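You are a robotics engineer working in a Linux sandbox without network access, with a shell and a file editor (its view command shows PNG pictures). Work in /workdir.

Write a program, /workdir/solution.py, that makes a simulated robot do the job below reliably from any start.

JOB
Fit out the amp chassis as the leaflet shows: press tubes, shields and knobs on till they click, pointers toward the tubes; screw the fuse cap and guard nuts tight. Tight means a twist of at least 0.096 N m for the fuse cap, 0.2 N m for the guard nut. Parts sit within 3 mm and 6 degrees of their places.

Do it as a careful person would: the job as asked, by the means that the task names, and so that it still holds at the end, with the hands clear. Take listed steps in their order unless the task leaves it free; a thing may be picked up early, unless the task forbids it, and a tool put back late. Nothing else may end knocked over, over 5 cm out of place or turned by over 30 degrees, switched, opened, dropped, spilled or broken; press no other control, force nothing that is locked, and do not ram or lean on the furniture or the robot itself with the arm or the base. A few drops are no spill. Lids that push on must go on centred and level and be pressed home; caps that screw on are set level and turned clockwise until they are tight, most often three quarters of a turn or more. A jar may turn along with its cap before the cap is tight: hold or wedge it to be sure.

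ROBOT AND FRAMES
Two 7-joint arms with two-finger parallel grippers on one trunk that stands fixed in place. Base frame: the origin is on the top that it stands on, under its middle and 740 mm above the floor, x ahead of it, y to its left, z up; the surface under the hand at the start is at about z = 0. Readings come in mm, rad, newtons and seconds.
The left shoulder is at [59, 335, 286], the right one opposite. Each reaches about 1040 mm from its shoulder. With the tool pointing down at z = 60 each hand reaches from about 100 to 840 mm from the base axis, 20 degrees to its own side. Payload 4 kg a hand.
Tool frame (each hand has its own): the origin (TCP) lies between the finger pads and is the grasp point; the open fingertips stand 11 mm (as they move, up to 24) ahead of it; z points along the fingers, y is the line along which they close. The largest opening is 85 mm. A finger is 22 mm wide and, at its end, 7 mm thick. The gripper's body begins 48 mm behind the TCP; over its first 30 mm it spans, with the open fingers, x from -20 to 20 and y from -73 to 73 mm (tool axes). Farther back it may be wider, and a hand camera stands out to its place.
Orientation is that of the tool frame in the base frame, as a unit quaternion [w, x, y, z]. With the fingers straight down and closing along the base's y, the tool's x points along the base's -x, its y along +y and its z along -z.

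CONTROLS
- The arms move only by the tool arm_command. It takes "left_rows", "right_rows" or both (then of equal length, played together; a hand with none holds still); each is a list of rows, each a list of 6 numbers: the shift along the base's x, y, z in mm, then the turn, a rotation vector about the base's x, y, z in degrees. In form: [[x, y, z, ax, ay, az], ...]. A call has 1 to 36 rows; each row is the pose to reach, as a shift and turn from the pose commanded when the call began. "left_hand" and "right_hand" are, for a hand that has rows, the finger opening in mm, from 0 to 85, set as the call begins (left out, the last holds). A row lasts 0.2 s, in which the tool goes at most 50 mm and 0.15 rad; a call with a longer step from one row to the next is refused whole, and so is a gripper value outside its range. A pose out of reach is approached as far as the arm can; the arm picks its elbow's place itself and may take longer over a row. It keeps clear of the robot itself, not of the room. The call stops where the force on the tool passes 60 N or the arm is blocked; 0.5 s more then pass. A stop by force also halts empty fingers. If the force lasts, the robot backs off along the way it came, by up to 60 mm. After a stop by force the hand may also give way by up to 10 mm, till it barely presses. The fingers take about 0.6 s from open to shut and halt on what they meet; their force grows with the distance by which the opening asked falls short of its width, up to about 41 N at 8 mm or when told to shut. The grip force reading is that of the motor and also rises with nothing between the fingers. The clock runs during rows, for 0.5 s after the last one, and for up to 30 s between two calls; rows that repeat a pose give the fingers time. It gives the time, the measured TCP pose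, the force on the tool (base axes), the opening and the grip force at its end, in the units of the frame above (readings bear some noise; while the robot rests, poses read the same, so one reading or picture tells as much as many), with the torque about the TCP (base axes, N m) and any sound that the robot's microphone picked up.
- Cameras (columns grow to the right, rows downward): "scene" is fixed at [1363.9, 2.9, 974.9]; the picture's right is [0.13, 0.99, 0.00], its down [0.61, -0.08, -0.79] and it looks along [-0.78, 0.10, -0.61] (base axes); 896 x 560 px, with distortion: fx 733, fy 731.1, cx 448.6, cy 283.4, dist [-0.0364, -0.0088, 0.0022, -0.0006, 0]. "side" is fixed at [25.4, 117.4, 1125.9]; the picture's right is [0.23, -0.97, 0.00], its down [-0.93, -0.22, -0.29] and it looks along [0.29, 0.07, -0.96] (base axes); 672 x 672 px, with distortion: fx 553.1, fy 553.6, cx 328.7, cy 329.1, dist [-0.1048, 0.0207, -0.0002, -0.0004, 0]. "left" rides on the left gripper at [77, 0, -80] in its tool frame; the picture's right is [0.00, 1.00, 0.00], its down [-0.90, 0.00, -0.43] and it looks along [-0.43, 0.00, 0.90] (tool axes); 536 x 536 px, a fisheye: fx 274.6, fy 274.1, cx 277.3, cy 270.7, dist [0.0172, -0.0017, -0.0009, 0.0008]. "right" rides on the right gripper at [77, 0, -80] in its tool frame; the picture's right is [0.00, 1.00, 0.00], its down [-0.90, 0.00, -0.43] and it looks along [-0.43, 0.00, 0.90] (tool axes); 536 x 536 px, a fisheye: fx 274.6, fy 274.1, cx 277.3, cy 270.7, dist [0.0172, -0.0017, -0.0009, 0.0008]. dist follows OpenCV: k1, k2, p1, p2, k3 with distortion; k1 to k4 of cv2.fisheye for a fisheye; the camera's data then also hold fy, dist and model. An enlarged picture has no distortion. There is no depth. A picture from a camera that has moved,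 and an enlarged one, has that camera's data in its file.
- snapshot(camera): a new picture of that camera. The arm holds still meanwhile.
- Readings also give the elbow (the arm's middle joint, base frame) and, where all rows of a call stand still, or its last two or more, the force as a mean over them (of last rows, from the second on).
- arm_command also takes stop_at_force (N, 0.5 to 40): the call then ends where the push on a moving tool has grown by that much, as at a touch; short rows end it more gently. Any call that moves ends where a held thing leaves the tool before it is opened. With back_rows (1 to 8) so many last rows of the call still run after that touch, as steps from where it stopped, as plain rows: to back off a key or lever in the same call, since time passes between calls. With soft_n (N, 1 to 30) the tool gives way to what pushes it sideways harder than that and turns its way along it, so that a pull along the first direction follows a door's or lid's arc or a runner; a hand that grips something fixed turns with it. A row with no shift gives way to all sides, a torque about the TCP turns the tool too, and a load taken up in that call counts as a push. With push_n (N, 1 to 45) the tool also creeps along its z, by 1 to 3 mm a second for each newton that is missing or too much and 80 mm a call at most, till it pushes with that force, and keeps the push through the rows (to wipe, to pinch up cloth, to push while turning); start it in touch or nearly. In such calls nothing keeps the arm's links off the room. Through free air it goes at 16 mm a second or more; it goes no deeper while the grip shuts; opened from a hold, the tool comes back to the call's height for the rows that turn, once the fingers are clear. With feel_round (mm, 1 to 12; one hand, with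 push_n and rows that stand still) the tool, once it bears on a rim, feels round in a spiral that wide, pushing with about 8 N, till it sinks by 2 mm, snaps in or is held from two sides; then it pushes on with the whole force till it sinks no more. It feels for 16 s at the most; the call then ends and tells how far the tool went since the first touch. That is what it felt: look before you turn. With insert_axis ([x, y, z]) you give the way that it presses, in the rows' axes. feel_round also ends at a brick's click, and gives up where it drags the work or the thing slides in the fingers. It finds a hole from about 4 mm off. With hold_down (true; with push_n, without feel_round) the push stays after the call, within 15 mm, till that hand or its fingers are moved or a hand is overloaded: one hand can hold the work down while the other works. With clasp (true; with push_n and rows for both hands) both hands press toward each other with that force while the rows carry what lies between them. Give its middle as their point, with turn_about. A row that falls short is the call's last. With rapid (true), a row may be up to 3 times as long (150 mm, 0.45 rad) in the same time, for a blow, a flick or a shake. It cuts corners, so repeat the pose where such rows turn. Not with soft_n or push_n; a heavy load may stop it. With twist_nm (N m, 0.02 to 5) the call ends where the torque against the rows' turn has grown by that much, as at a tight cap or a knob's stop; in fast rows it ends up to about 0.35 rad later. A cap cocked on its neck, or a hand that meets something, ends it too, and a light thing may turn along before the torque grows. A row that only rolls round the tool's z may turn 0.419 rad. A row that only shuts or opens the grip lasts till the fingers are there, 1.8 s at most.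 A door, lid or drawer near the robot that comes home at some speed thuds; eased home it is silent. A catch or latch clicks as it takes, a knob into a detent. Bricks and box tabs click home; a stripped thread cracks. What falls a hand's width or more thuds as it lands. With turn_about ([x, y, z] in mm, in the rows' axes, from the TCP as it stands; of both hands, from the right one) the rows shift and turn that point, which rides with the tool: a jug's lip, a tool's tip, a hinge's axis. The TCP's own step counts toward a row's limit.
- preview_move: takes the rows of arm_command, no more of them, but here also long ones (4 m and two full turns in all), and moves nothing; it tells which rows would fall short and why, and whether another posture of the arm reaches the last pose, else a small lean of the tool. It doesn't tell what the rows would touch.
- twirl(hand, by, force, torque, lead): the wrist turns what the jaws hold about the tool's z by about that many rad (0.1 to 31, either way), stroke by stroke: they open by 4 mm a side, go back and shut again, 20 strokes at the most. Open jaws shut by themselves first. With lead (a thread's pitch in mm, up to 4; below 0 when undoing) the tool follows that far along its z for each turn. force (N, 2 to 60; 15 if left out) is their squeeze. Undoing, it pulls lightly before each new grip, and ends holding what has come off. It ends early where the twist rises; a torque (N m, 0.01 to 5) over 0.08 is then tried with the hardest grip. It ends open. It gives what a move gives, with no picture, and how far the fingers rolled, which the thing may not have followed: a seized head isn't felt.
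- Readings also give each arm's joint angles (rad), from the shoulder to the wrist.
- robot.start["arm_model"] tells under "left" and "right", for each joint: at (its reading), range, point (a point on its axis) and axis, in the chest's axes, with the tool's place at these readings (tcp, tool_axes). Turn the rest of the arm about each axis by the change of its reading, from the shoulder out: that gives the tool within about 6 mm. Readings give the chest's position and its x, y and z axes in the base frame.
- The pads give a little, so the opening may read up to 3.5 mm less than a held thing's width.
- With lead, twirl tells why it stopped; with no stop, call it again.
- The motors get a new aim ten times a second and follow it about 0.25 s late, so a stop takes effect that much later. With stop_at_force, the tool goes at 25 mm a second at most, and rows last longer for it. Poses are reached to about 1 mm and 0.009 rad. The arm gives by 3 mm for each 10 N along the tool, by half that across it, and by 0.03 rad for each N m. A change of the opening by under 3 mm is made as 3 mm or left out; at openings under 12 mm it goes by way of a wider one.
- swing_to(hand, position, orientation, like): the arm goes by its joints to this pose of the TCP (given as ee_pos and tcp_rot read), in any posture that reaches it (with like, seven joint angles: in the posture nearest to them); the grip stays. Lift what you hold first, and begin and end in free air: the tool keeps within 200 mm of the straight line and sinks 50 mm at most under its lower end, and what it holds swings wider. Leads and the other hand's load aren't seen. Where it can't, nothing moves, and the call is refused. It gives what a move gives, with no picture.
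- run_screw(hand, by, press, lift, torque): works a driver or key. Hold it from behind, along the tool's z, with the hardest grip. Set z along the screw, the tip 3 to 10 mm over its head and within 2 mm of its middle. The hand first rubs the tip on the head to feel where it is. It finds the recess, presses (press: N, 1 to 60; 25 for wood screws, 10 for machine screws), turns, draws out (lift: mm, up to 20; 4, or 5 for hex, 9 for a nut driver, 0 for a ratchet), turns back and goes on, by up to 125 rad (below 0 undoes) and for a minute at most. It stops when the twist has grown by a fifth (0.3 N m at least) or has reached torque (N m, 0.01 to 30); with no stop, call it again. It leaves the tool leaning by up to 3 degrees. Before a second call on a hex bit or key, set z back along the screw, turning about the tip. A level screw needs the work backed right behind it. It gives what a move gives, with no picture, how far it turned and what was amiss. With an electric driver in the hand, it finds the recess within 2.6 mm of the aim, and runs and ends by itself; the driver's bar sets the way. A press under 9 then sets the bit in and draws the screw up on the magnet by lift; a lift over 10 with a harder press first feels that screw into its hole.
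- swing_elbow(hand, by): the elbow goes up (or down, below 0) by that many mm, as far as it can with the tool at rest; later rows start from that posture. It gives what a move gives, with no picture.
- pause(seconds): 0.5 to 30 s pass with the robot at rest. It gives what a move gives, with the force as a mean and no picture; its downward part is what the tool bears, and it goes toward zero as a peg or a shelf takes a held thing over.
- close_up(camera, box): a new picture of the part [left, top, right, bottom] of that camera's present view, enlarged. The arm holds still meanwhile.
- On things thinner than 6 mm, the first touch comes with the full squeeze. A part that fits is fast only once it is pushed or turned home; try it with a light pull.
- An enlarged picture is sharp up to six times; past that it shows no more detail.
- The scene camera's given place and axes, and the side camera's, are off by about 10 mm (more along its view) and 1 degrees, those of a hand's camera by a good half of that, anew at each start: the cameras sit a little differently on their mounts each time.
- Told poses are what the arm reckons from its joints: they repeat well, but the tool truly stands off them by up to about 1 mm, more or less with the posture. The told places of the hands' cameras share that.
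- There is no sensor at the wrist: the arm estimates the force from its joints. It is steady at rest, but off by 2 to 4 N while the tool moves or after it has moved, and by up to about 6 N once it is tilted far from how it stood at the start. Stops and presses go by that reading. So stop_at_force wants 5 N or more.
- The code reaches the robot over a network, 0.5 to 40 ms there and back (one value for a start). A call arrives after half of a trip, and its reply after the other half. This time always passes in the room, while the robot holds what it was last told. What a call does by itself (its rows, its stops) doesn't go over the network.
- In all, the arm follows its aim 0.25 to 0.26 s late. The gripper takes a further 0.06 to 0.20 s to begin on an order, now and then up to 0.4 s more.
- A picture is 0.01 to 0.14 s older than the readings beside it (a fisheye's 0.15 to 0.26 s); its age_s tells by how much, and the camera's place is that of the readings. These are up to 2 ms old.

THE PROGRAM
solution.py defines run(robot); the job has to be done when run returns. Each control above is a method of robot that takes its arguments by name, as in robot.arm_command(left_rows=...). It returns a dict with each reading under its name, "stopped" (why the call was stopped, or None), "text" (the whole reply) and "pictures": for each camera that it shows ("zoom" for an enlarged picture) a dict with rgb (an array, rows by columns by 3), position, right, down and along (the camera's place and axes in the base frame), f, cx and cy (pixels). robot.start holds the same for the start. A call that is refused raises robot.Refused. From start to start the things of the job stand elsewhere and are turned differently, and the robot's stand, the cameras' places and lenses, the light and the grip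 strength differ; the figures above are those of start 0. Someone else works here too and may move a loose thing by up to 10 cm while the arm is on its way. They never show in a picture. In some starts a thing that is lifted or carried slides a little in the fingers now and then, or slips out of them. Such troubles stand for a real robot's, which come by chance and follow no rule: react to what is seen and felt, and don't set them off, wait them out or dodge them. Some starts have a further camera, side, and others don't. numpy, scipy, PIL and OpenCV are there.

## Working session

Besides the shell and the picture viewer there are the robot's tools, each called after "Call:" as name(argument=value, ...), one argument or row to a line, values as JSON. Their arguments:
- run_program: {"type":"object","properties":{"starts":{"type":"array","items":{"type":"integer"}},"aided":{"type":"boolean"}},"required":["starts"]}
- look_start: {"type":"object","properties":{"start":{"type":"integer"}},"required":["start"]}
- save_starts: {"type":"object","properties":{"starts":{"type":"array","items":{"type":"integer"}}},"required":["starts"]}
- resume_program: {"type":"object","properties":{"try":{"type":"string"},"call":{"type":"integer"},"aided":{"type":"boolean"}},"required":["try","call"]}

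Start 0 reads:
t: 0.0
left_ee_pos: [447.6, 560.7, 338.9]
left_tcp_rot: [0.0, 0.001, 1.0, 0.0]
left_force: [0.1, 0.1, -0.1]
left_ft_torque: [-0.01, 0.02, 0.0]
left_width: 85.2
left_gripper_force: 0.0
left_joint angles: [-0.117, 0.365, 0.639, 1.363, -0.216, 1.482, -2.4]
left_elbow: [212.0, 354.0, 678.0]
right_ee_pos: [452.4, 82.5, 272.3]
right_tcp_rot: [0.0, 0.001, 1.0, 0.0]
right_force: [0.1, 0.1, 0.0]
right_ft_torque: [-0.02, 0.03, 0.0]
right_width: 85.2
right_gripper_force: 0.0
right_joint angles: [0.803, 0.658, -0.014, 1.03, 0.009, 1.454, 2.328]
right_elbow: [243.2, -148.9, 618.9]
chest position: [-0.0, -0.1, 285.8]
chest axes: [[1.0, -0.0004, 0.0], [0.0004, 1.0, 0.0], [0.0, 0.0, 1.0]]
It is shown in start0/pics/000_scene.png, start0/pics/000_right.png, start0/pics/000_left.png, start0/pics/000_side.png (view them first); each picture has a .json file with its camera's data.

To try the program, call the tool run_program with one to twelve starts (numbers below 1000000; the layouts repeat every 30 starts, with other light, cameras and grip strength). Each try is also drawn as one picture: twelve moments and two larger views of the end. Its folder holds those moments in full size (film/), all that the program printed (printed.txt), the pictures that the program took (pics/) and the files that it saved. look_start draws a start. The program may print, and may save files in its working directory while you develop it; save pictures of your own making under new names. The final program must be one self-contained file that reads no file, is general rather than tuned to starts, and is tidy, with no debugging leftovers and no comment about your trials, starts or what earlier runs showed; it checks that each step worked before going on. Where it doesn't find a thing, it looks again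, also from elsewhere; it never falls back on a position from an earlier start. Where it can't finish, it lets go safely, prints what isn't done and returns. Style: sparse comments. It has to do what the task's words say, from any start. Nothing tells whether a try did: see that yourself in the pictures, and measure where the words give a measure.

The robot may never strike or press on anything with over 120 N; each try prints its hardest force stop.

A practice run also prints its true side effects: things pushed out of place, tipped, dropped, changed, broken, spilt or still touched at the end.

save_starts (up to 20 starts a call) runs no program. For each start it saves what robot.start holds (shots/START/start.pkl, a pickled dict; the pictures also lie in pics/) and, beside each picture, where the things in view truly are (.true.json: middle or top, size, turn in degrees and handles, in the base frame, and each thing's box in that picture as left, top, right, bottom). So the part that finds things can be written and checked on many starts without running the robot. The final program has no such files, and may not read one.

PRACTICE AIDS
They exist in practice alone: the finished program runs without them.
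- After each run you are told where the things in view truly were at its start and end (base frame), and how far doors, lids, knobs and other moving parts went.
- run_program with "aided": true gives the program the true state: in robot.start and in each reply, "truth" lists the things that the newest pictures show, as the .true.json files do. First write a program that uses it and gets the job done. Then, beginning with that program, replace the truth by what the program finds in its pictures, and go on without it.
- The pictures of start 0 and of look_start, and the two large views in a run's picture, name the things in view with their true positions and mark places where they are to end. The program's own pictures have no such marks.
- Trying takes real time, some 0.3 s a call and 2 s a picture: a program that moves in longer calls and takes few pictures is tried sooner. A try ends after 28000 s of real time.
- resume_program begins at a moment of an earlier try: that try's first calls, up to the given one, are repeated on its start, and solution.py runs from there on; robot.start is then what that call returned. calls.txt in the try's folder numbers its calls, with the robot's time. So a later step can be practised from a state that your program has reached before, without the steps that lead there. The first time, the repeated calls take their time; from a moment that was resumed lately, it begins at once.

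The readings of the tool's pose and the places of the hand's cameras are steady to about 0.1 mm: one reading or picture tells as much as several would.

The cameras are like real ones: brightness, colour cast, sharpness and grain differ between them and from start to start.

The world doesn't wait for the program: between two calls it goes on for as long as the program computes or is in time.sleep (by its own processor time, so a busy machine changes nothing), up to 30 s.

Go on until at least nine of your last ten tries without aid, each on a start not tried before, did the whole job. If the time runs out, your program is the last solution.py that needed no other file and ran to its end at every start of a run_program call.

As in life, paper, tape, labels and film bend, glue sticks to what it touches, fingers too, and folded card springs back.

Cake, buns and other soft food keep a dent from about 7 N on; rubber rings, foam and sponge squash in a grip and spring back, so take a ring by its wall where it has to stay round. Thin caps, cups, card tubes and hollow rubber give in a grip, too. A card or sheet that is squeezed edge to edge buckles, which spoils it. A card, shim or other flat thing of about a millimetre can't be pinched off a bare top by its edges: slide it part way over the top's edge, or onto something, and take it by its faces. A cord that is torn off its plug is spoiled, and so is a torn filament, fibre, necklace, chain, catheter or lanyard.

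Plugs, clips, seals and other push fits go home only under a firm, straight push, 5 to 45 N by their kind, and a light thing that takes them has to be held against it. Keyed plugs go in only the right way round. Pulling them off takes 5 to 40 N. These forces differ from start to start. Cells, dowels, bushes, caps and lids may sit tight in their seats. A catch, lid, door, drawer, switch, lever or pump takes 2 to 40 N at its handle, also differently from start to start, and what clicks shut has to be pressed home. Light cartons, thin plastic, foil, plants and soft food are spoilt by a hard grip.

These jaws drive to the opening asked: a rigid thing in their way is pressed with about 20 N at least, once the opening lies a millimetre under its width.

```bash
cd /workdir; ls -laR . | head -60; nproc; free -g; python3 -c "import cv2, scipy, numpy; print(cv2.__version__, scipy.__version__, numpy.__version__)"; pip list 2>/dev/null
```

```text
.:
total 16
drwxr-xr-x  4 agent agent 4096 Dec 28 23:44 .
drwxr-xr-x 22 root  root  4096 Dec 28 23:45 ..
drwxr-xr-x  2 agent agent 4096 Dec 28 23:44 pics
drwxr-xr-x  3 agent agent 4096 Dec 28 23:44 start0

./pics:
total 8
drwxr-xr-x 2 agent agent 4096 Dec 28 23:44 .
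drwxr-xr-x 4 agent agent 4096 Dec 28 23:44 ..

./start0:
total 12
drwxr-xr-x 3 agent agent 4096 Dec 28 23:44 .
drwxr-xr-x 4 agent agent 4096 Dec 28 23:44 ..
drwxr-xr-x 2 agent agent 4096 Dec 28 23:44 pics

./start0/pics:
total 2140
drwxr-xr-x 2 agent agent   4096 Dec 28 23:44 .
drwxr-xr-x 3 agent agent   4096 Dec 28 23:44 ..
-rw-r--r-- 1 agent agent    270 Jan  1  1970 000_left.json
-rw-r--r-- 1 agent agent 417981 Jan  1  1970 000_left.png
-rw-r--r-- 1 agent agent    266 Jan  1  1970 000_right.json
-rw-r--r-- 1 agent agent 357229 Jan  1  1970 000_right.png
-rw-r--r-- 1 agent agent    273 Jan  1  1970 000_scene.json
-rw-r--r-- 1 agent agent 712596 Jan  1  1970 000_scene.png
-rw-r--r-- 1 agent agent    274 Jan  1  1970 000_side.json
-rw-r--r-- 1 agent agent 669274 Jan  1  1970 000_side.png
2
               total        used        free      shared  buff/cache   available
Mem:               3           0           3           0           0           3
Swap:              0           0           0
4.12.0 1.16.1 2.3.5
```

View /workdir/start0/pics/000_scene.png

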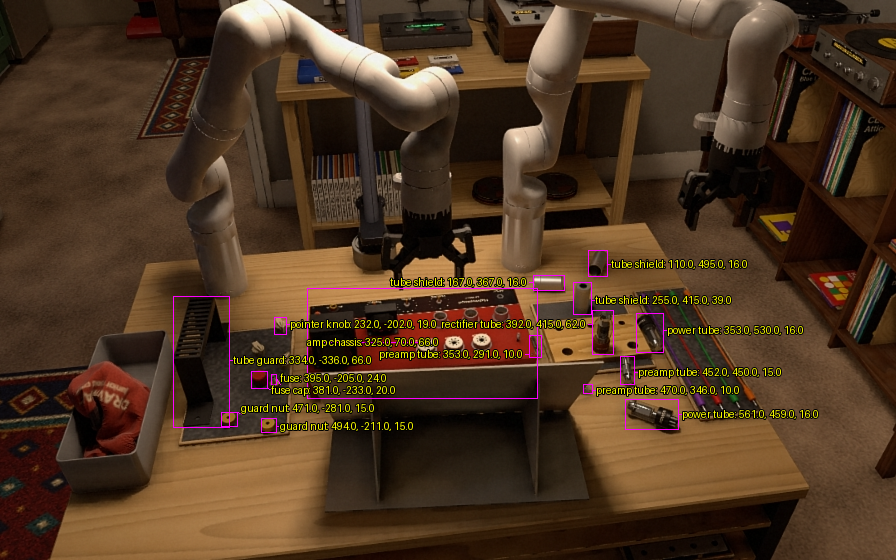

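View /workdir/start0/pics/000_right.png

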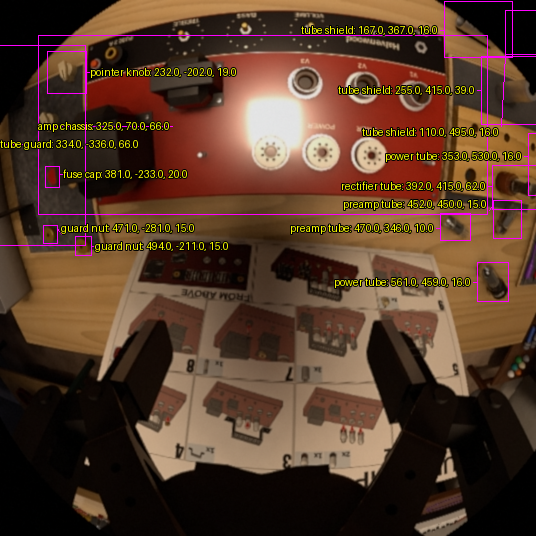

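View /workdir/start0/pics/000_left.png

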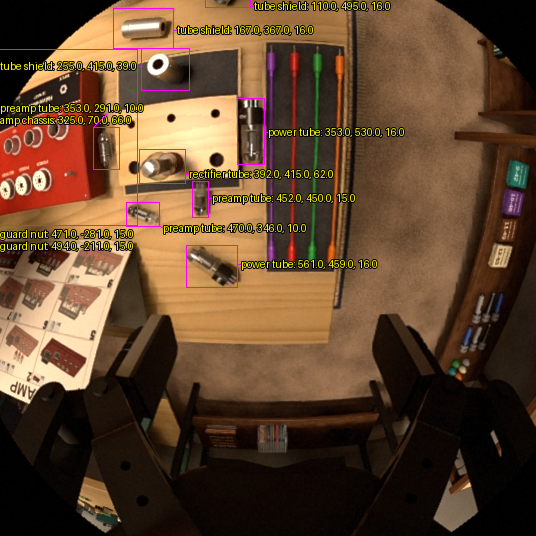

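View /workdir/start0/pics/000_side.png

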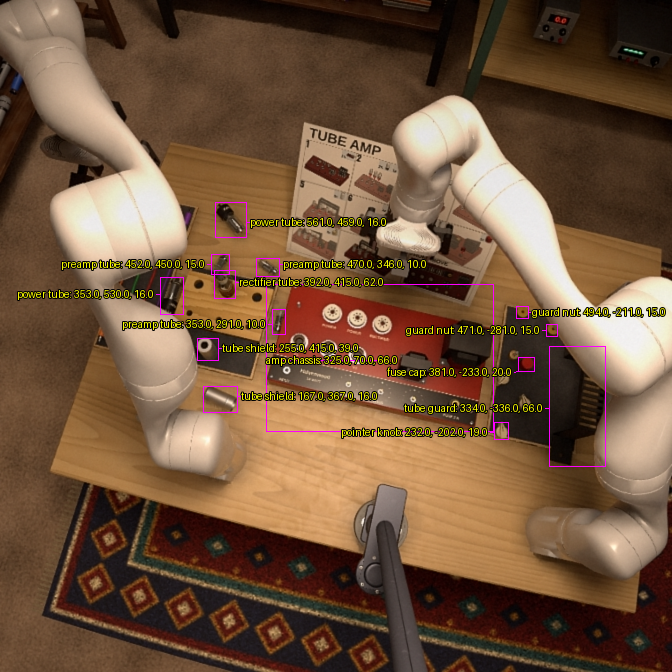

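Call:
save_starts(
  starts=[0,1,2,3,4,5,6,7,8,9,10,11,12,13,14,15,16,17,18,19],
)

```text
shots/0: start.pkl, pics/000_scene.true.json, pics/000_right.true.json, pics/000_left.true.json, pics/000_side.true.json
shots/1: start.pkl, pics/000_scene.true.json, pics/000_right.true.json, pics/000_left.true.json, pics/000_side.true.json
shots/2: start.pkl, pics/000_scene.true.json, pics/000_right.true.json, pics/000_left.true.json, pics/000_side.true.json
shots/3: start.pkl, pics/000_scene.true.json, pics/000_right.true.json, pics/000_left.true.json, pics/000_side.true.json
shots/4: start.pkl, pics/000_scene.true.json, pics/000_right.true.json, pics/000_left.true.json, pics/000_side.true.json
shots/5: start.pkl, pics/000_scene.true.json, pics/000_right.true.json, pics/000_left.true.json, pics/000_side.true.json
shots/6: start.pkl, pics/000_scene.true.json, pics/000_right.true.json, pics/000_left.true.json, pics/000_side.true.json
shots/7: start.pkl, pics/000_scene.true.json, pics/000_right.true.json, pics/000_left.true.json, pics/000_side.true.json
shots/8: start.pkl, pics/000_scene.true.json, pics/000_right.true.json, pics/000_left.true.json, pics/000_side.true.json
shots/9: start.pkl, pics/000_scene.true.json, pics/000_right.true.json, pics/000_left.true.json, pics/000_side.true.json
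shots/10: start.pkl, pics/000_scene.true.json, pics/000_right.true.json, pics/000_left.true.json, pics/000_side.true.json
shots/11: start.pkl, pics/000_scene.true.json, pics/000_right.true.json, pics/000_left.true.json, pics/000_side.true.json
shots/12: start.pkl, pics/000_scene.true.json, pics/000_right.true.json, pics/000_left.true.json, pics/000_side.true.json
shots/13: start.pkl, pics/000_scene.true.json, pics/000_right.true.json, pics/000_left.true.json, pics/000_side.true.json
shots/14: start.pkl, pics/000_scene.true.json, pics/000_right.true.json, pics/000_left.true.json, pics/000_side.true.json
shots/15: start.pkl, pics/000_scene.true.json, pics/000_right.true.json, pics/000_left.true.json, pics/000_side.true.json
shots/16: start.pkl, pics/000_scene.true.json, pics/000_right.true.json, pics/000_left.true.json, pics/000_side.true.json
shots/17: start.pkl, pics/000_scene.true.json, pics/000_right.true.json, pics/000_left.true.json, pics/000_side.true.json
shots/18: start.pkl, pics/000_scene.true.json, pics/000_right.true.json, pics/000_left.true.json, pics/000_side.true.json
shots/19: start.pkl, pics/000_scene.true.json, pics/000_right.true.json, pics/000_left.true.json, pics/000_side.true.json
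```

```bash
cd /workdir; cat start0/pics/*.json; ls -R shots | head -40; python3 -m pip list 2>/dev/null; python3 --version; which gcc g++ cc
```

```text
{"position": [371.0, 559.9, 419.2], "right": [0.0015, 1.0, 0.0002], "down": [0.9025, -0.0014, 0.4308], "along": [0.4308, -0.0005, -0.9025], "f": 274.6, "cx": 277.3, "cy": 270.7, "fy": 274.1, "dist": [0.0172, -0.0017, -0.0009, 0.0008], "model": "fisheye", "age_s": 0.261}{"position": [376.2, 82.7, 351.5], "right": [0.0014, 1.0, 0.0], "down": [0.9027, -0.0012, 0.4302], "along": [0.4302, -0.0006, -0.9027], "f": 274.6, "cx": 277.3, "cy": 270.7, "fy": 274.1, "dist": [0.0172, -0.0017, -0.0009, 0.0008], "model": "fisheye", "age_s": 0.193}{"position": [1363.9, 2.9, 974.9], "right": [0.1324, 0.9912, 0.0], "down": [0.6081, -0.0812, -0.7897], "along": [-0.7828, 0.1046, -0.6135], "f": 733.0, "cx": 448.6, "cy": 283.4, "fy": 731.1, "dist": [-0.0364, -0.0088, 0.0022, -0.0006, 0], "model": "radial", "age_s": 0.041}{"position": [25.4, 117.4, 1125.9], "right": [0.233, -0.9725, 0.0], "down": [-0.9294, -0.2226, -0.2944], "along": [0.2863, 0.0686, -0.9557], "f": 553.1, "cx": 328.7, "cy": 329.1, "fy": 553.6, "dist": [-0.1048, 0.0207, -0.0002, -0.0004, 0], "model": "radial", "age_s": 0.026}shots:
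0
1
10
11
12
13
14
15
16
17
18
19
2
3
4
5
6
7
8
9

shots/0:
pics
start.pkl

shots/0/pics:
000_left.json
000_left.png
000_left.true.json
000_right.json
000_right.png
000_right.true.json
000_scene.json
000_scene.png
000_scene.true.json
000_side.json
000_side.png
000_side.true.json

Python 3.13.15which: no gcc in (/usr/local/sbin:/usr/local/bin:/usr/sbin:/usr/bin:/sbin:/bin)
which: no g++ in (/usr/local/sbin:/usr/local/bin:/usr/sbin:/usr/bin:/sbin:/bin)
which: no cc in (/usr/local/sbin:/usr/local/bin:/usr/sbin:/usr/bin:/sbin:/bin)
```

Call:
save_starts(
  starts=[20,21,22,23,24,25,26,27,28,29],
)

```text
shots/20: start.pkl, pics/000_scene.true.json, pics/000_right.true.json, pics/000_left.true.json, pics/000_side.true.json
shots/21: start.pkl, pics/000_scene.true.json, pics/000_right.true.json, pics/000_left.true.json, pics/000_side.true.json
shots/22: start.pkl, pics/000_scene.true.json, pics/000_right.true.json, pics/000_left.true.json, pics/000_side.true.json
shots/23: start.pkl, pics/000_scene.true.json, pics/000_right.true.json, pics/000_left.true.json, pics/000_side.true.json
shots/24: start.pkl, pics/000_scene.true.json, pics/000_right.true.json, pics/000_left.true.json, pics/000_side.true.json
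shots/25: start.pkl, pics/000_scene.true.json, pics/000_right.true.json, pics/000_left.true.json, pics/000_side.true.json
shots/26: start.pkl, pics/000_scene.true.json, pics/000_right.true.json, pics/000_left.true.json, pics/000_side.true.json
shots/27: start.pkl, pics/000_scene.true.json, pics/000_right.true.json, pics/000_left.true.json, pics/000_side.true.json
shots/28: start.pkl, pics/000_scene.true.json, pics/000_right.true.json, pics/000_left.true.json, pics/000_side.true.json
shots/29: start.pkl, pics/000_scene.true.json, pics/000_right.true.json, pics/000_left.true.json, pics/000_side.true.json
```

```bash
cd /workdir; mkdir -p dev view; cat > dev/mont.py <<'E'
import sys, cv2, numpy as np
def mont(files, cols, w, out, labels=None):
    ims=[]
    for i,f in enumerate(files):
        im=cv2.imread(f) if isinstance(f,str) else f
        if im is None: continue
        s=w/im.shape[1]
        im=cv2.resize(im,(w,int(im.shape[0]*s)),interpolation=cv2.INTER_AREA if s<1 else cv2.INTER_CUBIC)
        lab=labels[i] if labels else (f if isinstance(f,str) else '')
        cv2.putText(im,str(lab)[-30:],(4,14),0,0.45,(0,255,255),1)
        ims.append(im)
    h=max(i.shape[0] for i in ims)
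    rows=(len(ims)+cols-1)//cols
    M=np.zeros((rows*h,cols*w,3),np.uint8)
    for k,im in enumerate(ims):
        M[(k//cols)*h:(k//cols)*h+im.shape[0],(k%cols)*w:(k%cols+1)*w]=im
    cv2.imwrite(out,M)
if __name__=='__main__':
    mont(sys.argv[4:],int(sys.argv[2]),int(sys.argv[3]),sys.argv[1])
E
python3 dev/mont.py view/m1.png 3 660 shots/{1,2,3,4,5,6,7,8,9,10,11,12}/pics/000_scene.png
python3 - <<'E'
import json,glob,pickle
for s in range(30):
    T={}
    cams=[]
    for f in glob.glob(f'/workdir/shots/{s}/pics/*.true.json'):
        cams.append(f.split('_')[-1].split('.')[0])
        for t in json.load(open(f))['things']:
            T[(t['name'],tuple(t['centre']))]=t
    d=pickle.load(open(f'/workdir/shots/{s}/start.pkl','rb'))
    print('==',s,list(d['pictures']),d['left_ee_pos'],d['right_ee_pos'],d['chest position'])
    if s<6:
      for k in sorted(T): t=T[k]; print('  ',t['name'],t['centre'],t['size'],t['yaw'],t['tilt'],{k:v for k,v in t.items() if k not in('name','centre','size','yaw','tilt','foot_top_z','box')})
E
```

```text
== 0 ['scene', 'right', 'left', 'side'] [447.6, 560.7, 338.9] [452.4, 82.5, 272.3] [-0.0, -0.1, 285.8]
   amp chassis [325.0, 70.0, 66.0] [420.0, 210.0, 132.0] -90.0 0 {}
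   fuse [395.0, -205.0, 24.0] [6.0, 6.0, 32.0] -90.0 0 {}
   fuse cap [381.0, -233.0, 20.0] [24.0, 24.0, 23.0] -90.0 0 {}
   guard nut [471.0, -281.0, 15.0] [25.0, 25.0, 13.0] -170.0 0 {}
   guard nut [494.0, -211.0, 15.0] [25.0, 25.0, 13.0] 113.0 0 {}
   pointer knob [232.0, -202.0, 19.0] [23.0, 32.0, 21.0] -73.0 0 {}
   power tube [353.0, 530.0, 16.0] [33.0, 33.0, 94.0] 84.0 93 {}
   power tube [561.0, 459.0, 16.0] [33.0, 33.0, 94.0] -36.0 93 {}
   preamp tube [353.0, 291.0, 10.0] [21.0, 21.0, 59.0] -88.0 89 {}
   preamp tube [452.0, 450.0, 15.0] [21.0, 21.0, 59.0] -72.0 107 {}
   preamp tube [470.0, 346.0, 10.0] [21.0, 21.0, 59.0] -24.0 91 {}
   rectifier tube [392.0, 415.0, 62.0] [38.0, 38.0, 103.0] -90.0 0 {}
   tube guard [334.0, -336.0, 66.0] [276.0, 46.0, 115.0] 179.0 0 {}
   tube shield [110.0, 495.0, 16.0] [32.0, 32.0, 62.0] 150.0 90 {}
   tube shield [167.0, 367.0, 16.0] [32.0, 32.0, 62.0] 79.0 90 {}
   tube shield [255.0, 415.0, 39.0] [32.0, 32.0, 62.0] -90.0 0 {}
== 1 ['scene', 'right', 'left', 'side'] [486.0, 373.1, 278.1] [440.0, -132.3, 328.2] [0.0, -0.1, 285.8]
   amp chassis [325.0, -80.0, 66.0] [420.0, 210.0, 132.0] -90.0 0 {}
   fuse [395.0, -355.0, 24.0] [6.0, 6.0, 32.0] -90.0 0 {}
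   fuse cap [444.0, -303.0, 12.0] [24.0, 24.0, 23.0] -179.0 90 {}
   guard nut [496.0, -363.0, 15.0] [25.0, 25.0, 13.0] -104.0 0 {}
   guard nut [515.0, -409.0, 12.0] [25.0, 25.0, 13.0] -56.0 53 {}
   pointer knob [239.0, -345.0, 19.0] [23.0, 32.0, 21.0] 66.0 0 {}
   power tube [392.0, 200.0, 57.0] [33.0, 33.0, 94.0] -90.0 0 {}
   power tube [538.0, 304.0, 16.0] [33.0, 33.0, 94.0] -33.0 93 {}
   preamp tube [269.0, 146.0, 10.0] [21.0, 21.0, 59.0] -104.0 89 {}
   preamp tube [325.0, 330.0, 47.0] [21.0, 21.0, 59.0] -90.0 0 {}
   preamp tube [421.0, 382.0, 10.0] [21.0, 21.0, 59.0] 82.0 91 {}
   rectifier tube [392.0, 265.0, 62.0] [38.0, 38.0, 103.0] -90.0 0 {}
   tube guard [365.0, -482.0, 66.0] [276.0, 46.0, 115.0] 0.0 0 {}
   tube shield [165.0, 271.0, 16.0] [32.0, 32.0, 62.0] -19.0 90 {}
   tube shield [180.0, 205.0, 16.0] [32.0, 32.0, 62.0] -87.0 90 {}
   tube shield [271.0, 336.0, 24.0] [32.0, 32.0, 62.0] -19.0 90 {}
== 2 ['scene', 'right', 'left', 'side'] [412.9, 440.6, 327.6] [376.2, 9.1, 295.9] [0.0, 0.0, 285.7]
   amp chassis [275.0, 70.0, 66.0] [420.0, 210.0, 132.0] -90.0 0 {}
   fuse [345.0, -205.0, 24.0] [6.0, 6.0, 32.0] -90.0 0 {}
   fuse cap [345.0, -153.0, 12.0] [24.0, 24.0, 23.0] -175.0 89 {}
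   guard nut [354.0, -268.0, 15.0] [25.0, 25.0, 13.0] 132.0 0 {}
   guard nut [455.0, -241.0, 15.0] [25.0, 25.0, 13.0] -171.0 0 {}
   pointer knob [124.0, -164.0, 11.0] [23.0, 32.0, 21.0] 24.0 0 {}
   power tube [268.0, 565.0, 26.0] [33.0, 33.0, 94.0] 0.0 90 {}
   power tube [342.0, 350.0, 57.0] [33.0, 33.0, 94.0] -90.0 0 {}
   preamp tube [343.0, 528.0, 10.0] [21.0, 21.0, 59.0] 84.0 91 {}
   preamp tube [408.0, 410.0, 10.0] [21.0, 21.0, 59.0] -24.0 89 {}
   preamp tube [443.0, 504.0, 10.0] [21.0, 21.0, 59.0] -134.0 91 {}
   rectifier tube [418.0, 345.0, 17.0] [38.0, 38.0, 103.0] -5.0 90 {}
   tube guard [315.0, -332.0, 66.0] [276.0, 46.0, 115.0] 0.0 0 {}
   tube shield [21.0, 520.0, 16.0] [32.0, 32.0, 62.0] 161.0 90 {}
   tube shield [38.0, 451.0, 16.0] [32.0, 32.0, 62.0] 158.0 90 {}
   tube shield [184.0, 301.0, 16.0] [32.0, 32.0, 62.0] -91.0 90 {}
== 3 ['scene', 'right', 'left', 'side'] [482.4, 451.7, 343.6] [372.6, -52.8, 317.4] [-0.1, 0.0, 285.9]
   amp chassis [321.0, -36.0, 66.0] [420.0, 210.0, 132.0] -88.0 0 {}
   fuse [395.0, -305.0, 24.0] [6.0, 6.0, 32.0] -90.0 0 {}
   fuse cap [386.0, -336.0, 20.0] [24.0, 24.0, 23.0] -161.0 0 {}
   guard nut [463.0, -262.0, 7.0] [25.0, 25.0, 13.0] -87.0 0 {}
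   guard nut [519.0, -270.0, 8.0] [25.0, 25.0, 13.0] -116.0 14 {}
   pointer knob [207.0, -308.0, 11.0] [23.0, 32.0, 21.0] -175.0 0 {}
   power tube [392.0, 250.0, 57.0] [33.0, 33.0, 94.0] -90.0 0 {}
   power tube [464.0, 390.0, 19.0] [33.0, 33.0, 94.0] -29.0 86 {}
   preamp tube [342.0, 196.0, 10.0] [21.0, 21.0, 59.0] -104.0 91 {}
   preamp tube [388.0, 431.0, 10.0] [21.0, 21.0, 59.0] 89.0 91 {}
   preamp tube [521.0, 221.0, 10.0] [21.0, 21.0, 59.0] -40.0 89 {}
   rectifier tube [465.0, 332.0, 20.0] [38.0, 38.0, 103.0] -21.0 96 {}
   tube guard [365.0, -432.0, 66.0] [276.0, 46.0, 115.0] 0.0 0 {}
   tube shield [238.0, 401.0, 24.0] [32.0, 32.0, 62.0] 11.0 90 {}
   tube shield [239.0, 251.0, 24.0] [32.0, 32.0, 62.0] -58.0 90 {}
   tube shield [255.0, 315.0, 39.0] [32.0, 32.0, 62.0] -90.0 0 {}
== 4 ['scene', 'right', 'left', 'side'] [536.8, 83.7, 310.2] [437.4, -322.8, 298.0] [-0.0, 0.0, 285.8]
   amp chassis [325.0, -180.0, 66.0] [420.0, 210.0, 132.0] -90.0 0 {}
   fuse [395.0, -455.0, 24.0] [6.0, 6.0, 32.0] -90.0 0 {}
   fuse cap [445.0, -435.0, 20.0] [24.0, 24.0, 23.0] 67.0 0 {}
   guard nut [460.0, -512.0, 15.0] [25.0, 25.0, 13.0] -90.0 0 {}
   guard nut [525.0, -451.0, 7.0] [25.0, 25.0, 13.0] 139.0 0 {}
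   pointer knob [232.0, -429.0, 19.0] [23.0, 32.0, 21.0] 57.0 0 {}
   power tube [392.0, 230.0, 57.0] [33.0, 33.0, 94.0] -90.0 0 {}
   power tube [524.0, 99.0, 16.0] [33.0, 33.0, 94.0] -168.0 93 {}
   preamp tube [385.0, 283.0, 10.0] [21.0, 21.0, 59.0] 91.0 91 {}
   preamp tube [461.0, 165.0, 10.0] [21.0, 21.0, 59.0] -17.0 91 {}
   preamp tube [486.0, 267.0, 10.0] [21.0, 21.0, 59.0] -160.0 90 {}
   rectifier tube [392.0, 165.0, 62.0] [38.0, 38.0, 103.0] -90.0 0 {}
   tube guard [365.0, -582.0, 66.0] [276.0, 46.0, 115.0] 0.0 0 {}
   tube shield [42.0, 227.0, 16.0] [32.0, 32.0, 62.0] -86.0 90 {}
   tube shield [109.0, 132.0, 16.0] [32.0, 32.0, 62.0] 131.0 90 {}
   tube shield [220.0, 97.0, 24.0] [32.0, 32.0, 62.0] 7.0 90 {}
== 5 ['scene', 'right', 'left', 'side'] [402.3, 550.5, 357.4] [375.4, 19.6, 321.9] [0.1, -0.1, 285.8]
   amp chassis [329.0, 13.0, 66.0] [420.0, 210.0, 132.0] -91.0 0 {}
   fuse [405.0, -263.0, 24.0] [6.0, 6.0, 32.0] -90.0 0 {}
   fuse cap [423.0, -292.0, 20.0] [24.0, 24.0, 23.0] 175.0 0 {}
   guard nut [450.0, -338.0, 15.0] [25.0, 25.0, 13.0] -67.0 0 {}
   guard nut [502.0, -322.0, 15.0] [25.0, 25.0, 13.0] 159.0 0 {}
   pointer knob [244.0, -304.0, 19.0] [23.0, 32.0, 21.0] -72.0 0 {}
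   power tube [397.0, 297.0, 57.0] [33.0, 33.0, 94.0] -91.0 0 {}
   power tube [432.0, 473.0, 24.0] [33.0, 33.0, 94.0] -153.0 90 {}
   preamp tube [285.0, 260.0, 17.0] [21.0, 21.0, 59.0] -153.0 114 {}
   preamp tube [330.0, 299.0, 47.0] [21.0, 21.0, 59.0] -91.0 0 {}
   preamp tube [518.0, 293.0, 10.0] [21.0, 21.0, 59.0] -35.0 89 {}
   rectifier tube [398.0, 362.0, 62.0] [38.0, 38.0, 103.0] -91.0 0 {}
   tube guard [374.0, -390.0, 66.0] [276.0, 46.0, 115.0] 0.0 0 {}
   tube shield [230.0, 267.0, 24.0] [32.0, 32.0, 62.0] 154.0 90 {}
   tube shield [241.0, 372.0, 24.0] [32.0, 32.0, 62.0] -52.0 90 {}
   tube shield [288.0, 441.0, 24.0] [32.0, 32.0, 62.0] 171.0 90 {}
== 6 ['scene', 'right', 'left', 'side'] [366.4, 278.6, 375.8] [367.5, -79.7, 359.1] [-0.1, -0.0, 285.8]
== 7 ['scene', 'right', 'left', 'side'] [431.1, 454.7, 286.6] [376.1, -10.4, 284.1] [-0.0, -0.1, 285.8]
== 8 ['scene', 'right', 'left', 'side'] [442.5, 506.5, 351.4] [375.9, 14.7, 317.7] [-0.0, -0.1, 285.8]
== 9 ['scene', 'right', 'left', 'side'] [444.0, 118.9, 286.3] [464.4, -365.1, 291.3] [0.1, 0.0, 286.1]
== 10 ['scene', 'right', 'left', 'side'] [423.3, 179.2, 351.8] [448.9, -96.2, 281.6] [-0.0, 0.1, 285.9]
== 11 ['scene', 'right', 'left', 'side'] [374.3, 267.6, 360.1] [367.4, -81.8, 325.8] [0.0, -0.0, 285.8]
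== 12 ['scene', 'right', 'left', 'side'] [420.9, 464.3, 355.4] [374.6, 35.6, 275.3] [0.1, 0.1, 285.9]
== 13 ['scene', 'right', 'left', 'side'] [432.6, 434.4, 301.9] [376.0, 14.0, 310.0] [0.1, 0.0, 286.0]
== 14 ['scene', 'right', 'left', 'side'] [509.6, 310.5, 284.9] [366.1, -86.2, 356.3] [0.0, 0.0, 285.8]
== 15 ['scene', 'right', 'left', 'side'] [442.1, 444.0, 314.2] [376.0, -3.4, 314.9] [0.0, -0.1, 285.7]
== 16 ['scene', 'right', 'left', 'side'] [423.7, 505.2, 369.2] [376.1, 18.3, 374.3] [0.2, 0.2, 285.8]
== 17 ['scene', 'right', 'left', 'side'] [469.3, 273.0, 316.4] [368.6, -75.7, 376.5] [0.1, -0.0, 285.9]
== 18 ['scene', 'right', 'left', 'side'] [376.6, 530.2, 378.9] [375.1, 28.9, 248.8] [0.1, 0.1, 286.0]
== 19 ['scene', 'right', 'left', 'side'] [439.6, 447.4, 345.8] [375.0, -31.1, 374.1] [-0.1, 0.0, 285.6]
== 20 ['scene', 'right', 'left', 'side'] [448.3, 103.0, 292.9] [517.1, -255.5, 294.0] [-0.3, 0.1, 286.0]
== 21 ['scene', 'right', 'left', 'side'] [432.7, 454.0, 301.8] [375.2, -25.3, 309.2] [-0.2, -0.1, 285.7]
== 22 ['scene', 'right', 'left', 'side'] [436.8, 143.7, 273.5] [458.3, -291.8, 335.3] [0.2, 0.0, 285.6]
== 23 ['scene', 'right', 'left', 'side'] [449.9, 436.5, 324.5] [375.3, 33.7, 269.8] [0.1, 0.0, 286.0]
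== 24 ['scene', 'right', 'left', 'side'] [464.1, 501.3, 354.3] [499.3, -335.6, 244.4] [-0.0, 0.0, 285.6]
== 25 ['scene', 'right', 'left', 'side'] [397.8, 433.2, 356.6] [375.5, 18.8, 358.1] [0.1, -0.1, 285.7]
== 26 ['scene', 'right', 'left', 'side'] [450.6, 601.8, 271.7] [372.9, 54.1, 289.2] [-0.1, 0.1, 285.9]
== 27 ['scene', 'right', 'left', 'side'] [366.6, 277.7, 330.7] [363.6, -96.6, 379.1] [-0.0, 0.0, 285.7]
== 28 ['scene', 'right', 'left', 'side'] [432.8, 328.6, 311.0] [373.4, -50.7, 310.5] [-0.0, 0.0, 285.8]
== 29 ['scene', 'right', 'left', 'side'] [479.0, 371.3, 324.4] [536.4, -88.5, 275.3] [-0.0, -0.0, 285.9]
```

View /workdir/view/m1.png

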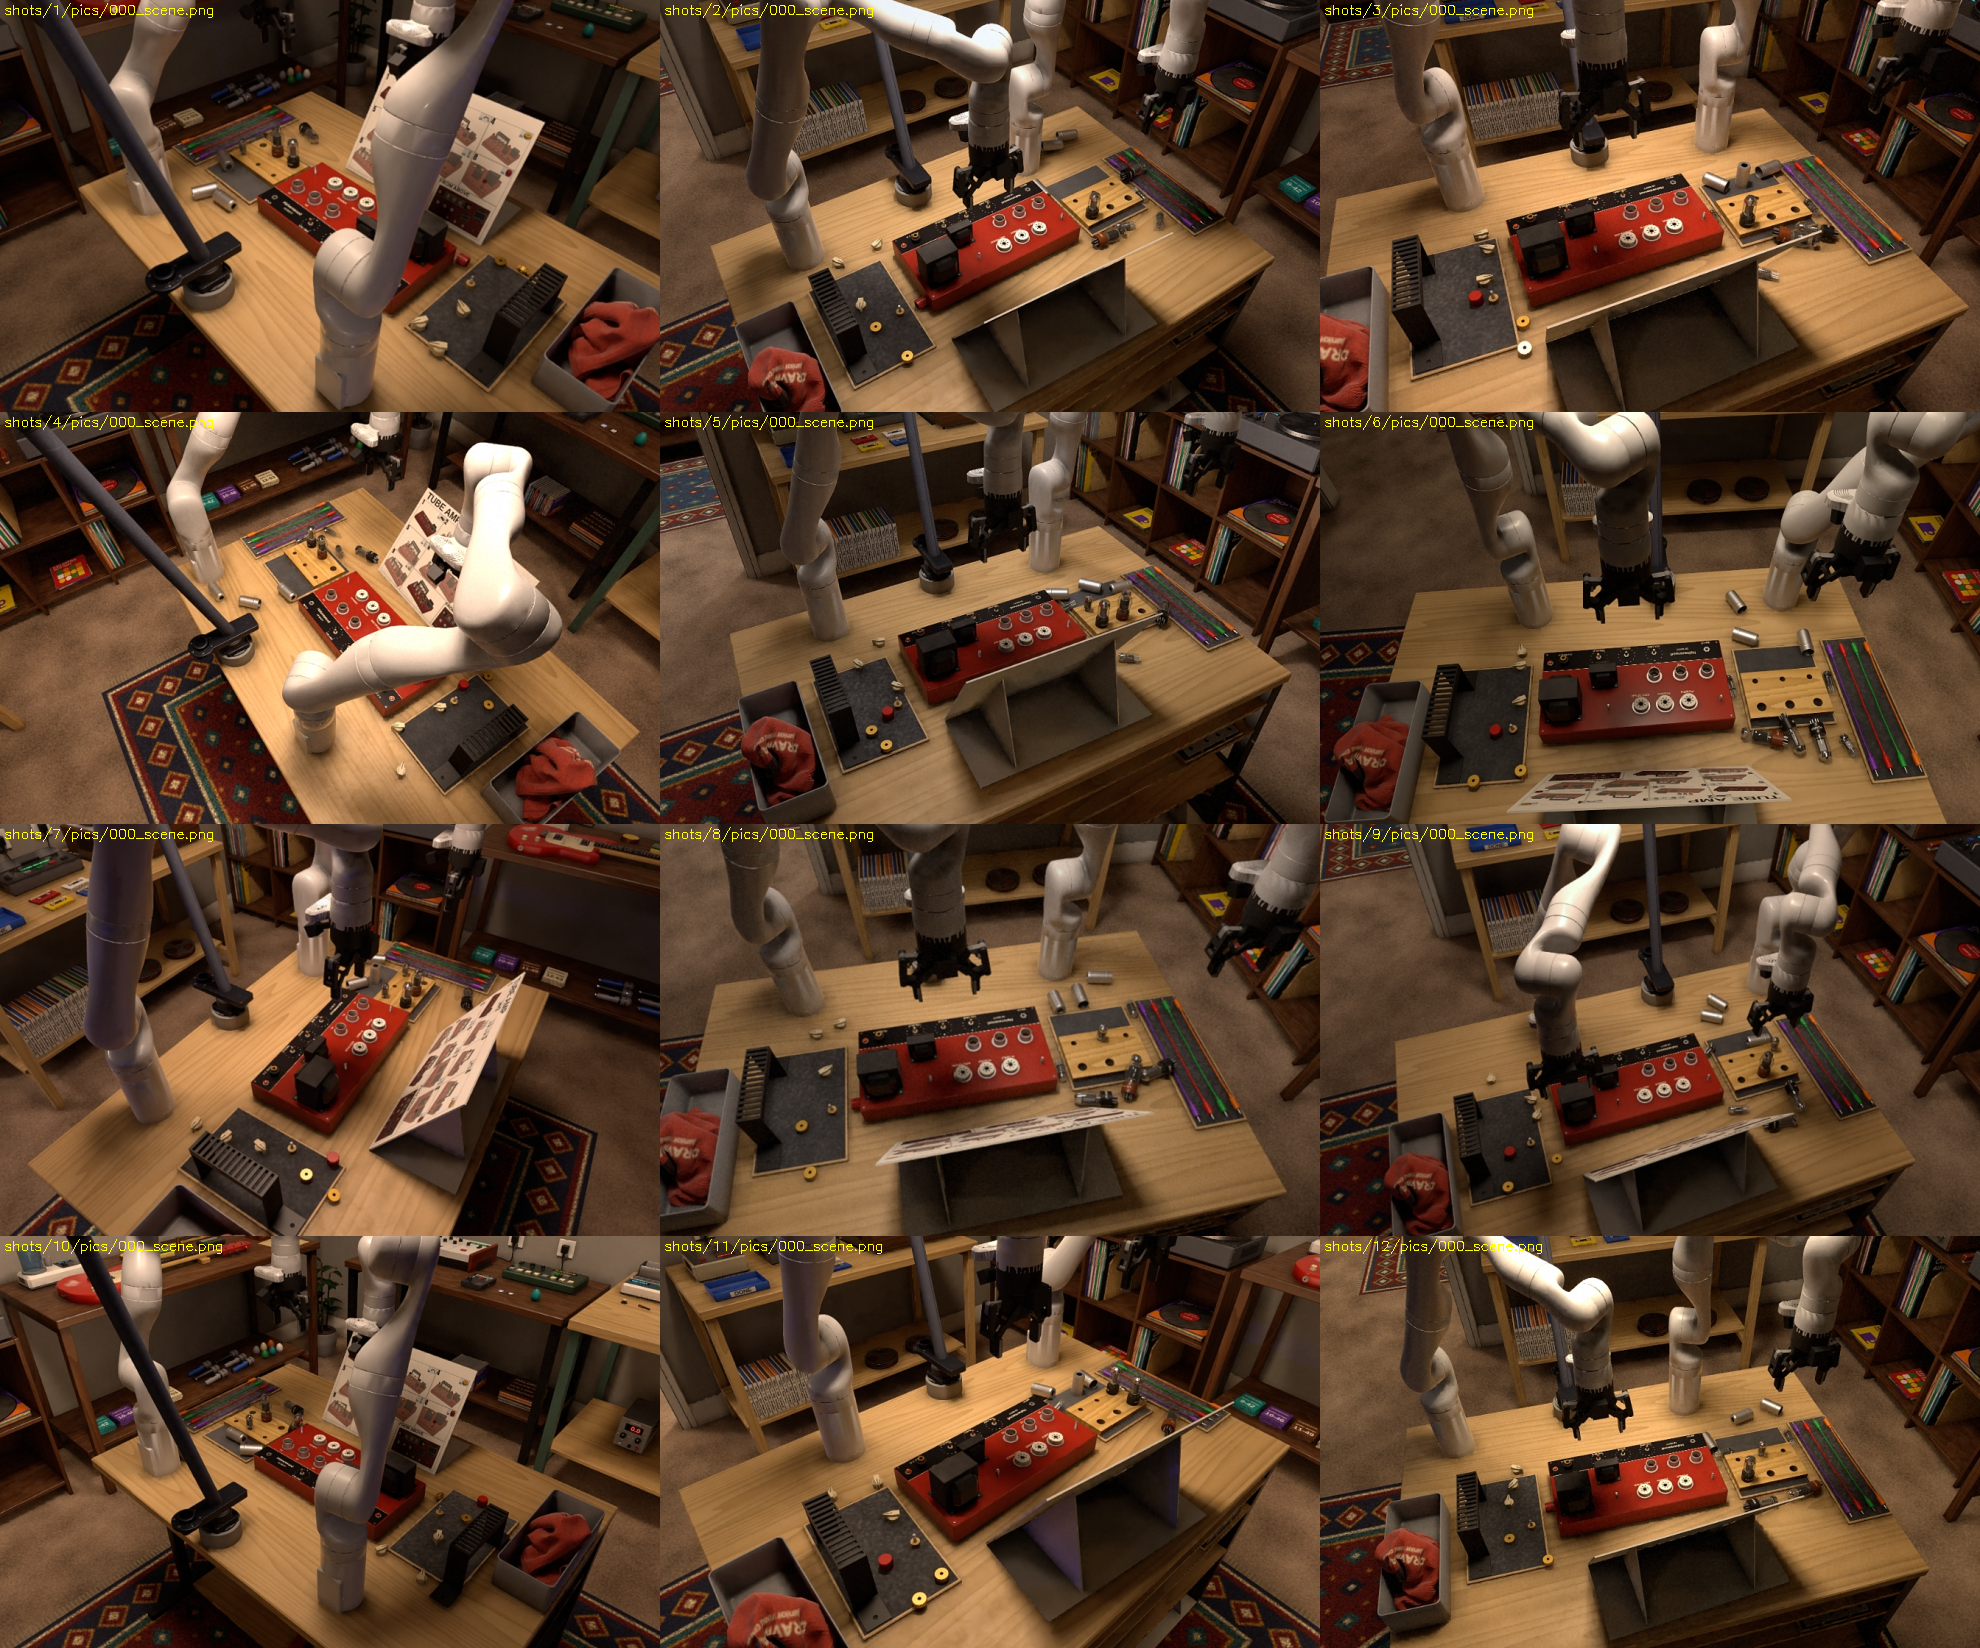

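```bash
cd /workdir; cat > solution.py <<'E'
import numpy as np, cv2, json
from scipy.spatial.transform import Rotation as Rot
def run(robot):
    print(robot.start.keys())
    print(robot.start.get('truth'))
    r=robot.arm_command(right_rows=[[-30*i/2,-20*i,10*i,0,0,0] for i in range(1,13)])
    print(r['text']); print(r.keys()); print(r['pictures'].keys())
    r=robot.close_up(camera='side',box=[280,110,510,320])
    print(r['text']); print({k:v for k,v in r['pictures']['zoom'].items() if k!='rgb'}, r['pictures']['zoom']['rgb'].shape)
    r=robot.close_up(camera='side',box=[255,270,505,440])
    r=robot.close_up(camera='left',box=[90,40,270,300])
    print(r['text']); print({k:v for k,v in r['pictures']['zoom'].items() if k!='rgb'}, r['pictures']['zoom']['rgb'].shape)
    r=robot.snapshot(camera='right')
    print(r['text']); print(r.get('truth'))
E
```

```text
(no output)
```

Call:
run_program(
  starts=[0],
  aided=true,
)

```text
start 0: the program ran to its end; ended at 3 s after 5 calls; force stops 0; side effects: none; picture: runs/003_start0/film.png
truly, at the start (base frame, mm): amp chassis middle [325.0, 70.0, 66.0], turned -90.0 degrees; tube guard middle [334.0, -336.0, 66.0], turned 179.0 degrees; fuse middle [395.0, -205.0, 24.0], turned -90.0 degrees; rectifier tube middle [392.0, 415.0, 62.0], turned -90.0 degrees; power tube middle [353.0, 530.0, 16.0], turned 84.0 degrees; power tube middle [561.0, 459.0, 16.0], turned -36.0 degrees; guard nut middle [494.0, -211.0, 15.0], turned 113.0 degrees; guard nut middle [471.0, -281.0, 15.0], turned -170.0 degrees; preamp tube middle [470.0, 346.0, 10.0], turned -24.0 degrees; preamp tube middle [452.0, 450.0, 15.0], turned -72.0 degrees; preamp tube middle [353.0, 291.0, 10.0], turned -88.0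 degrees; tube shield middle [110.0, 495.0, 16.0], turned 150.0 degrees; tube shield middle [255.0, 415.0, 39.0], turned -90.0 degrees; tube shield middle [167.0, 367.0, 16.0], turned 79.0 degrees; fuse cap middle [381.0, -233.0, 20.0], turned -90.0 degrees; pointer knob middle [232.0, -202.0, 19.0], turned -73.0 degrees
truly, at the end (base frame, mm): amp chassis middle [325.0, 70.0, 66.0], turned -90.0 degrees; tube guard middle [334.0, -336.0, 66.0], turned 179.0 degrees; fuse middle [395.0, -205.0, 24.0], turned -90.0 degrees; rectifier tube middle [392.0, 415.0, 62.0], turned -90.0 degrees; power tube middle [353.0, 530.0, 16.0], turned 84.0 degrees; power tube middle [561.0, 459.0, 16.0], turned -36.0 degrees; guard nut middle [494.0, -211.0, 15.0], turned 113.0 degrees; guard nut middle [471.0, -281.0, 15.0], turned -170.0 degrees; preamp tube middle [470.0, 346.0, 10.0], turned -24.0 degrees; preamp tube middle [452.0, 450.0, 15.0], turned -72.0 degrees; preamp tube middle [353.0, 291.0, 10.0], turned -88.0 degrees; tube shield middle [110.0, 495.0, 16.0], turned 150.0 degrees; tube shield middle [255.0, 415.0, 39.0], turned -90.0 degrees; tube shield middle [167.0, 367.0, 16.0], turned 79.0 degrees; fuse cap middle [381.0, -233.0, 20.0], turned -90.0 degrees; pointer knob middle [232.0, -202.0, 19.0], turned -73.0 degrees
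es; it has an f, cx and cy of its own
{'position': array([370.8, 560.1, 419.1]), 'right': array([0.0016, 1.    , 0.    ]), 'down': array([ 0.9026, -0.0014,  0.4306]), 'along': array([ 4.306e-01, -7.000e-04, -9.026e-01]), 'f': 350.6, 'cx': 471.7, 'cy': 491.5, 'age_s': 0.245} (536, 536, 3)
taken
[{'name': 'amp chassis', 'centre': [325.0, 70.0, 66.0], 'size': [420.0, 210.0, 132.0], 'yaw': -90.0, 'tilt': 0, 'foot_top_z': [0.0, 132.0]}, {'name': 'tube guard', 'centre': [334.0, -336.0, 66.0], 'size': [276.0, 46.0, 115.0], 'yaw': 179.0, 'tilt': 0, 'foot_top_z': [8.0, 123.0]}, {'name': 'fuse', 'centre': [395.0, -205.0, 24.0], 'size': [6.0, 6.0, 32.0], 'yaw': -90.0, 'tilt': 0, 'foot_top_z': [8.0, 40.0]}, {'name': 'rectifier tube', 'centre': [392.0, 415.0, 62.0], 'size': [38.0, 38.0, 103.0], 'yaw': -90.0, 'tilt': 0, 'foot_top_z': [10.0, 113.0]}, {'name': 'power tube', 'centre': [353.0, 530.0, 16.0], 'size': [33.0, 33.0, 94.0], 'yaw': 84.0, 'tilt': 93, 'foot_top_z': [-8.0, 40.0]}, {'name': 'power tube', 'centre': [561.0, 459.0, 16.0], 'size': [33.0, 33.0, 94.0], 'yaw': -36.0, 'tilt': 93, 'foot_top_z': [-9.0, 41.0]}, {'name': 'guard nut', 'centre': [494.0, -211.0, 15.0], 'size': [25.0, 25.0, 13.0], 'yaw': 113.0, 'tilt': 0, 'foot_top_z': [8.0, 21.0]}, {'name': 'guard nut', 'centre': [471.0, -281.0, 15.0], 'size': [25.0, 25.0, 13.0], 'yaw': -170.0, 'tilt': 0, 'foot_top_z': [8.0, 21.0]}, {'name': 'preamp tube', 'centre': [470.0, 346.0, 10.0], 'size': [21.0, 21.0, 59.0], 'yaw': -24.0, 'tilt': 91, 'foot_top_z': [-3.0, 23.0]}, {'name': 'preamp tube', 'centre': [452.0, 450.0, 15.0], 'size': [21.0, 21.0, 59.0], 'yaw': -72.0, 'tilt': 107, 'foot_top_z': [-7.0, 38.0]}, {'name': 'preamp tube', 'centre': [353.0, 291.0, 10.0], 'size': [21.0, 21.0, 59.0], 'yaw': -88.0, 'tilt': 89, 'foot_top_z': [-5.0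, 25.0]}, {'name': 'tube shield', 'centre': [110.0, 495.0, 16.0], 'size': [32.0, 32.0, 62.0], 'yaw': 150.0, 'tilt': 90, 'foot_top_z': [0.0, 32.0]}, {'name': 'tube shield', 'centre': [255.0, 415.0, 39.0], 'size': [32.0, 32.0, 62.0], 'yaw': -90.0, 'tilt': 0, 'foot_top_z': [8.0, 71.0]}, {'name': 'tube shield', 'centre': [167.0, 367.0, 16.0], 'size': [32.0, 32.0, 62.0], 'yaw': 79.0, 'tilt': 90, 'foot_top_z': [0.0, 32.0]}, {'name': 'fuse cap', 'centre': [381.0, -233.0, 20.0], 'size': [24.0, 24.0, 23.0], 'yaw': -90.0, 'tilt': 0, 'foot_top_z': [8.0, 31.0]}, {'name': 'pointer knob', 'centre': [232.0, -202.0, 19.0], 'size': [23.0, 32.0, 21.0], 'yaw': -73.0, 'tilt': 0, 'foot_top_z': [8.0, 29.0]}]
```

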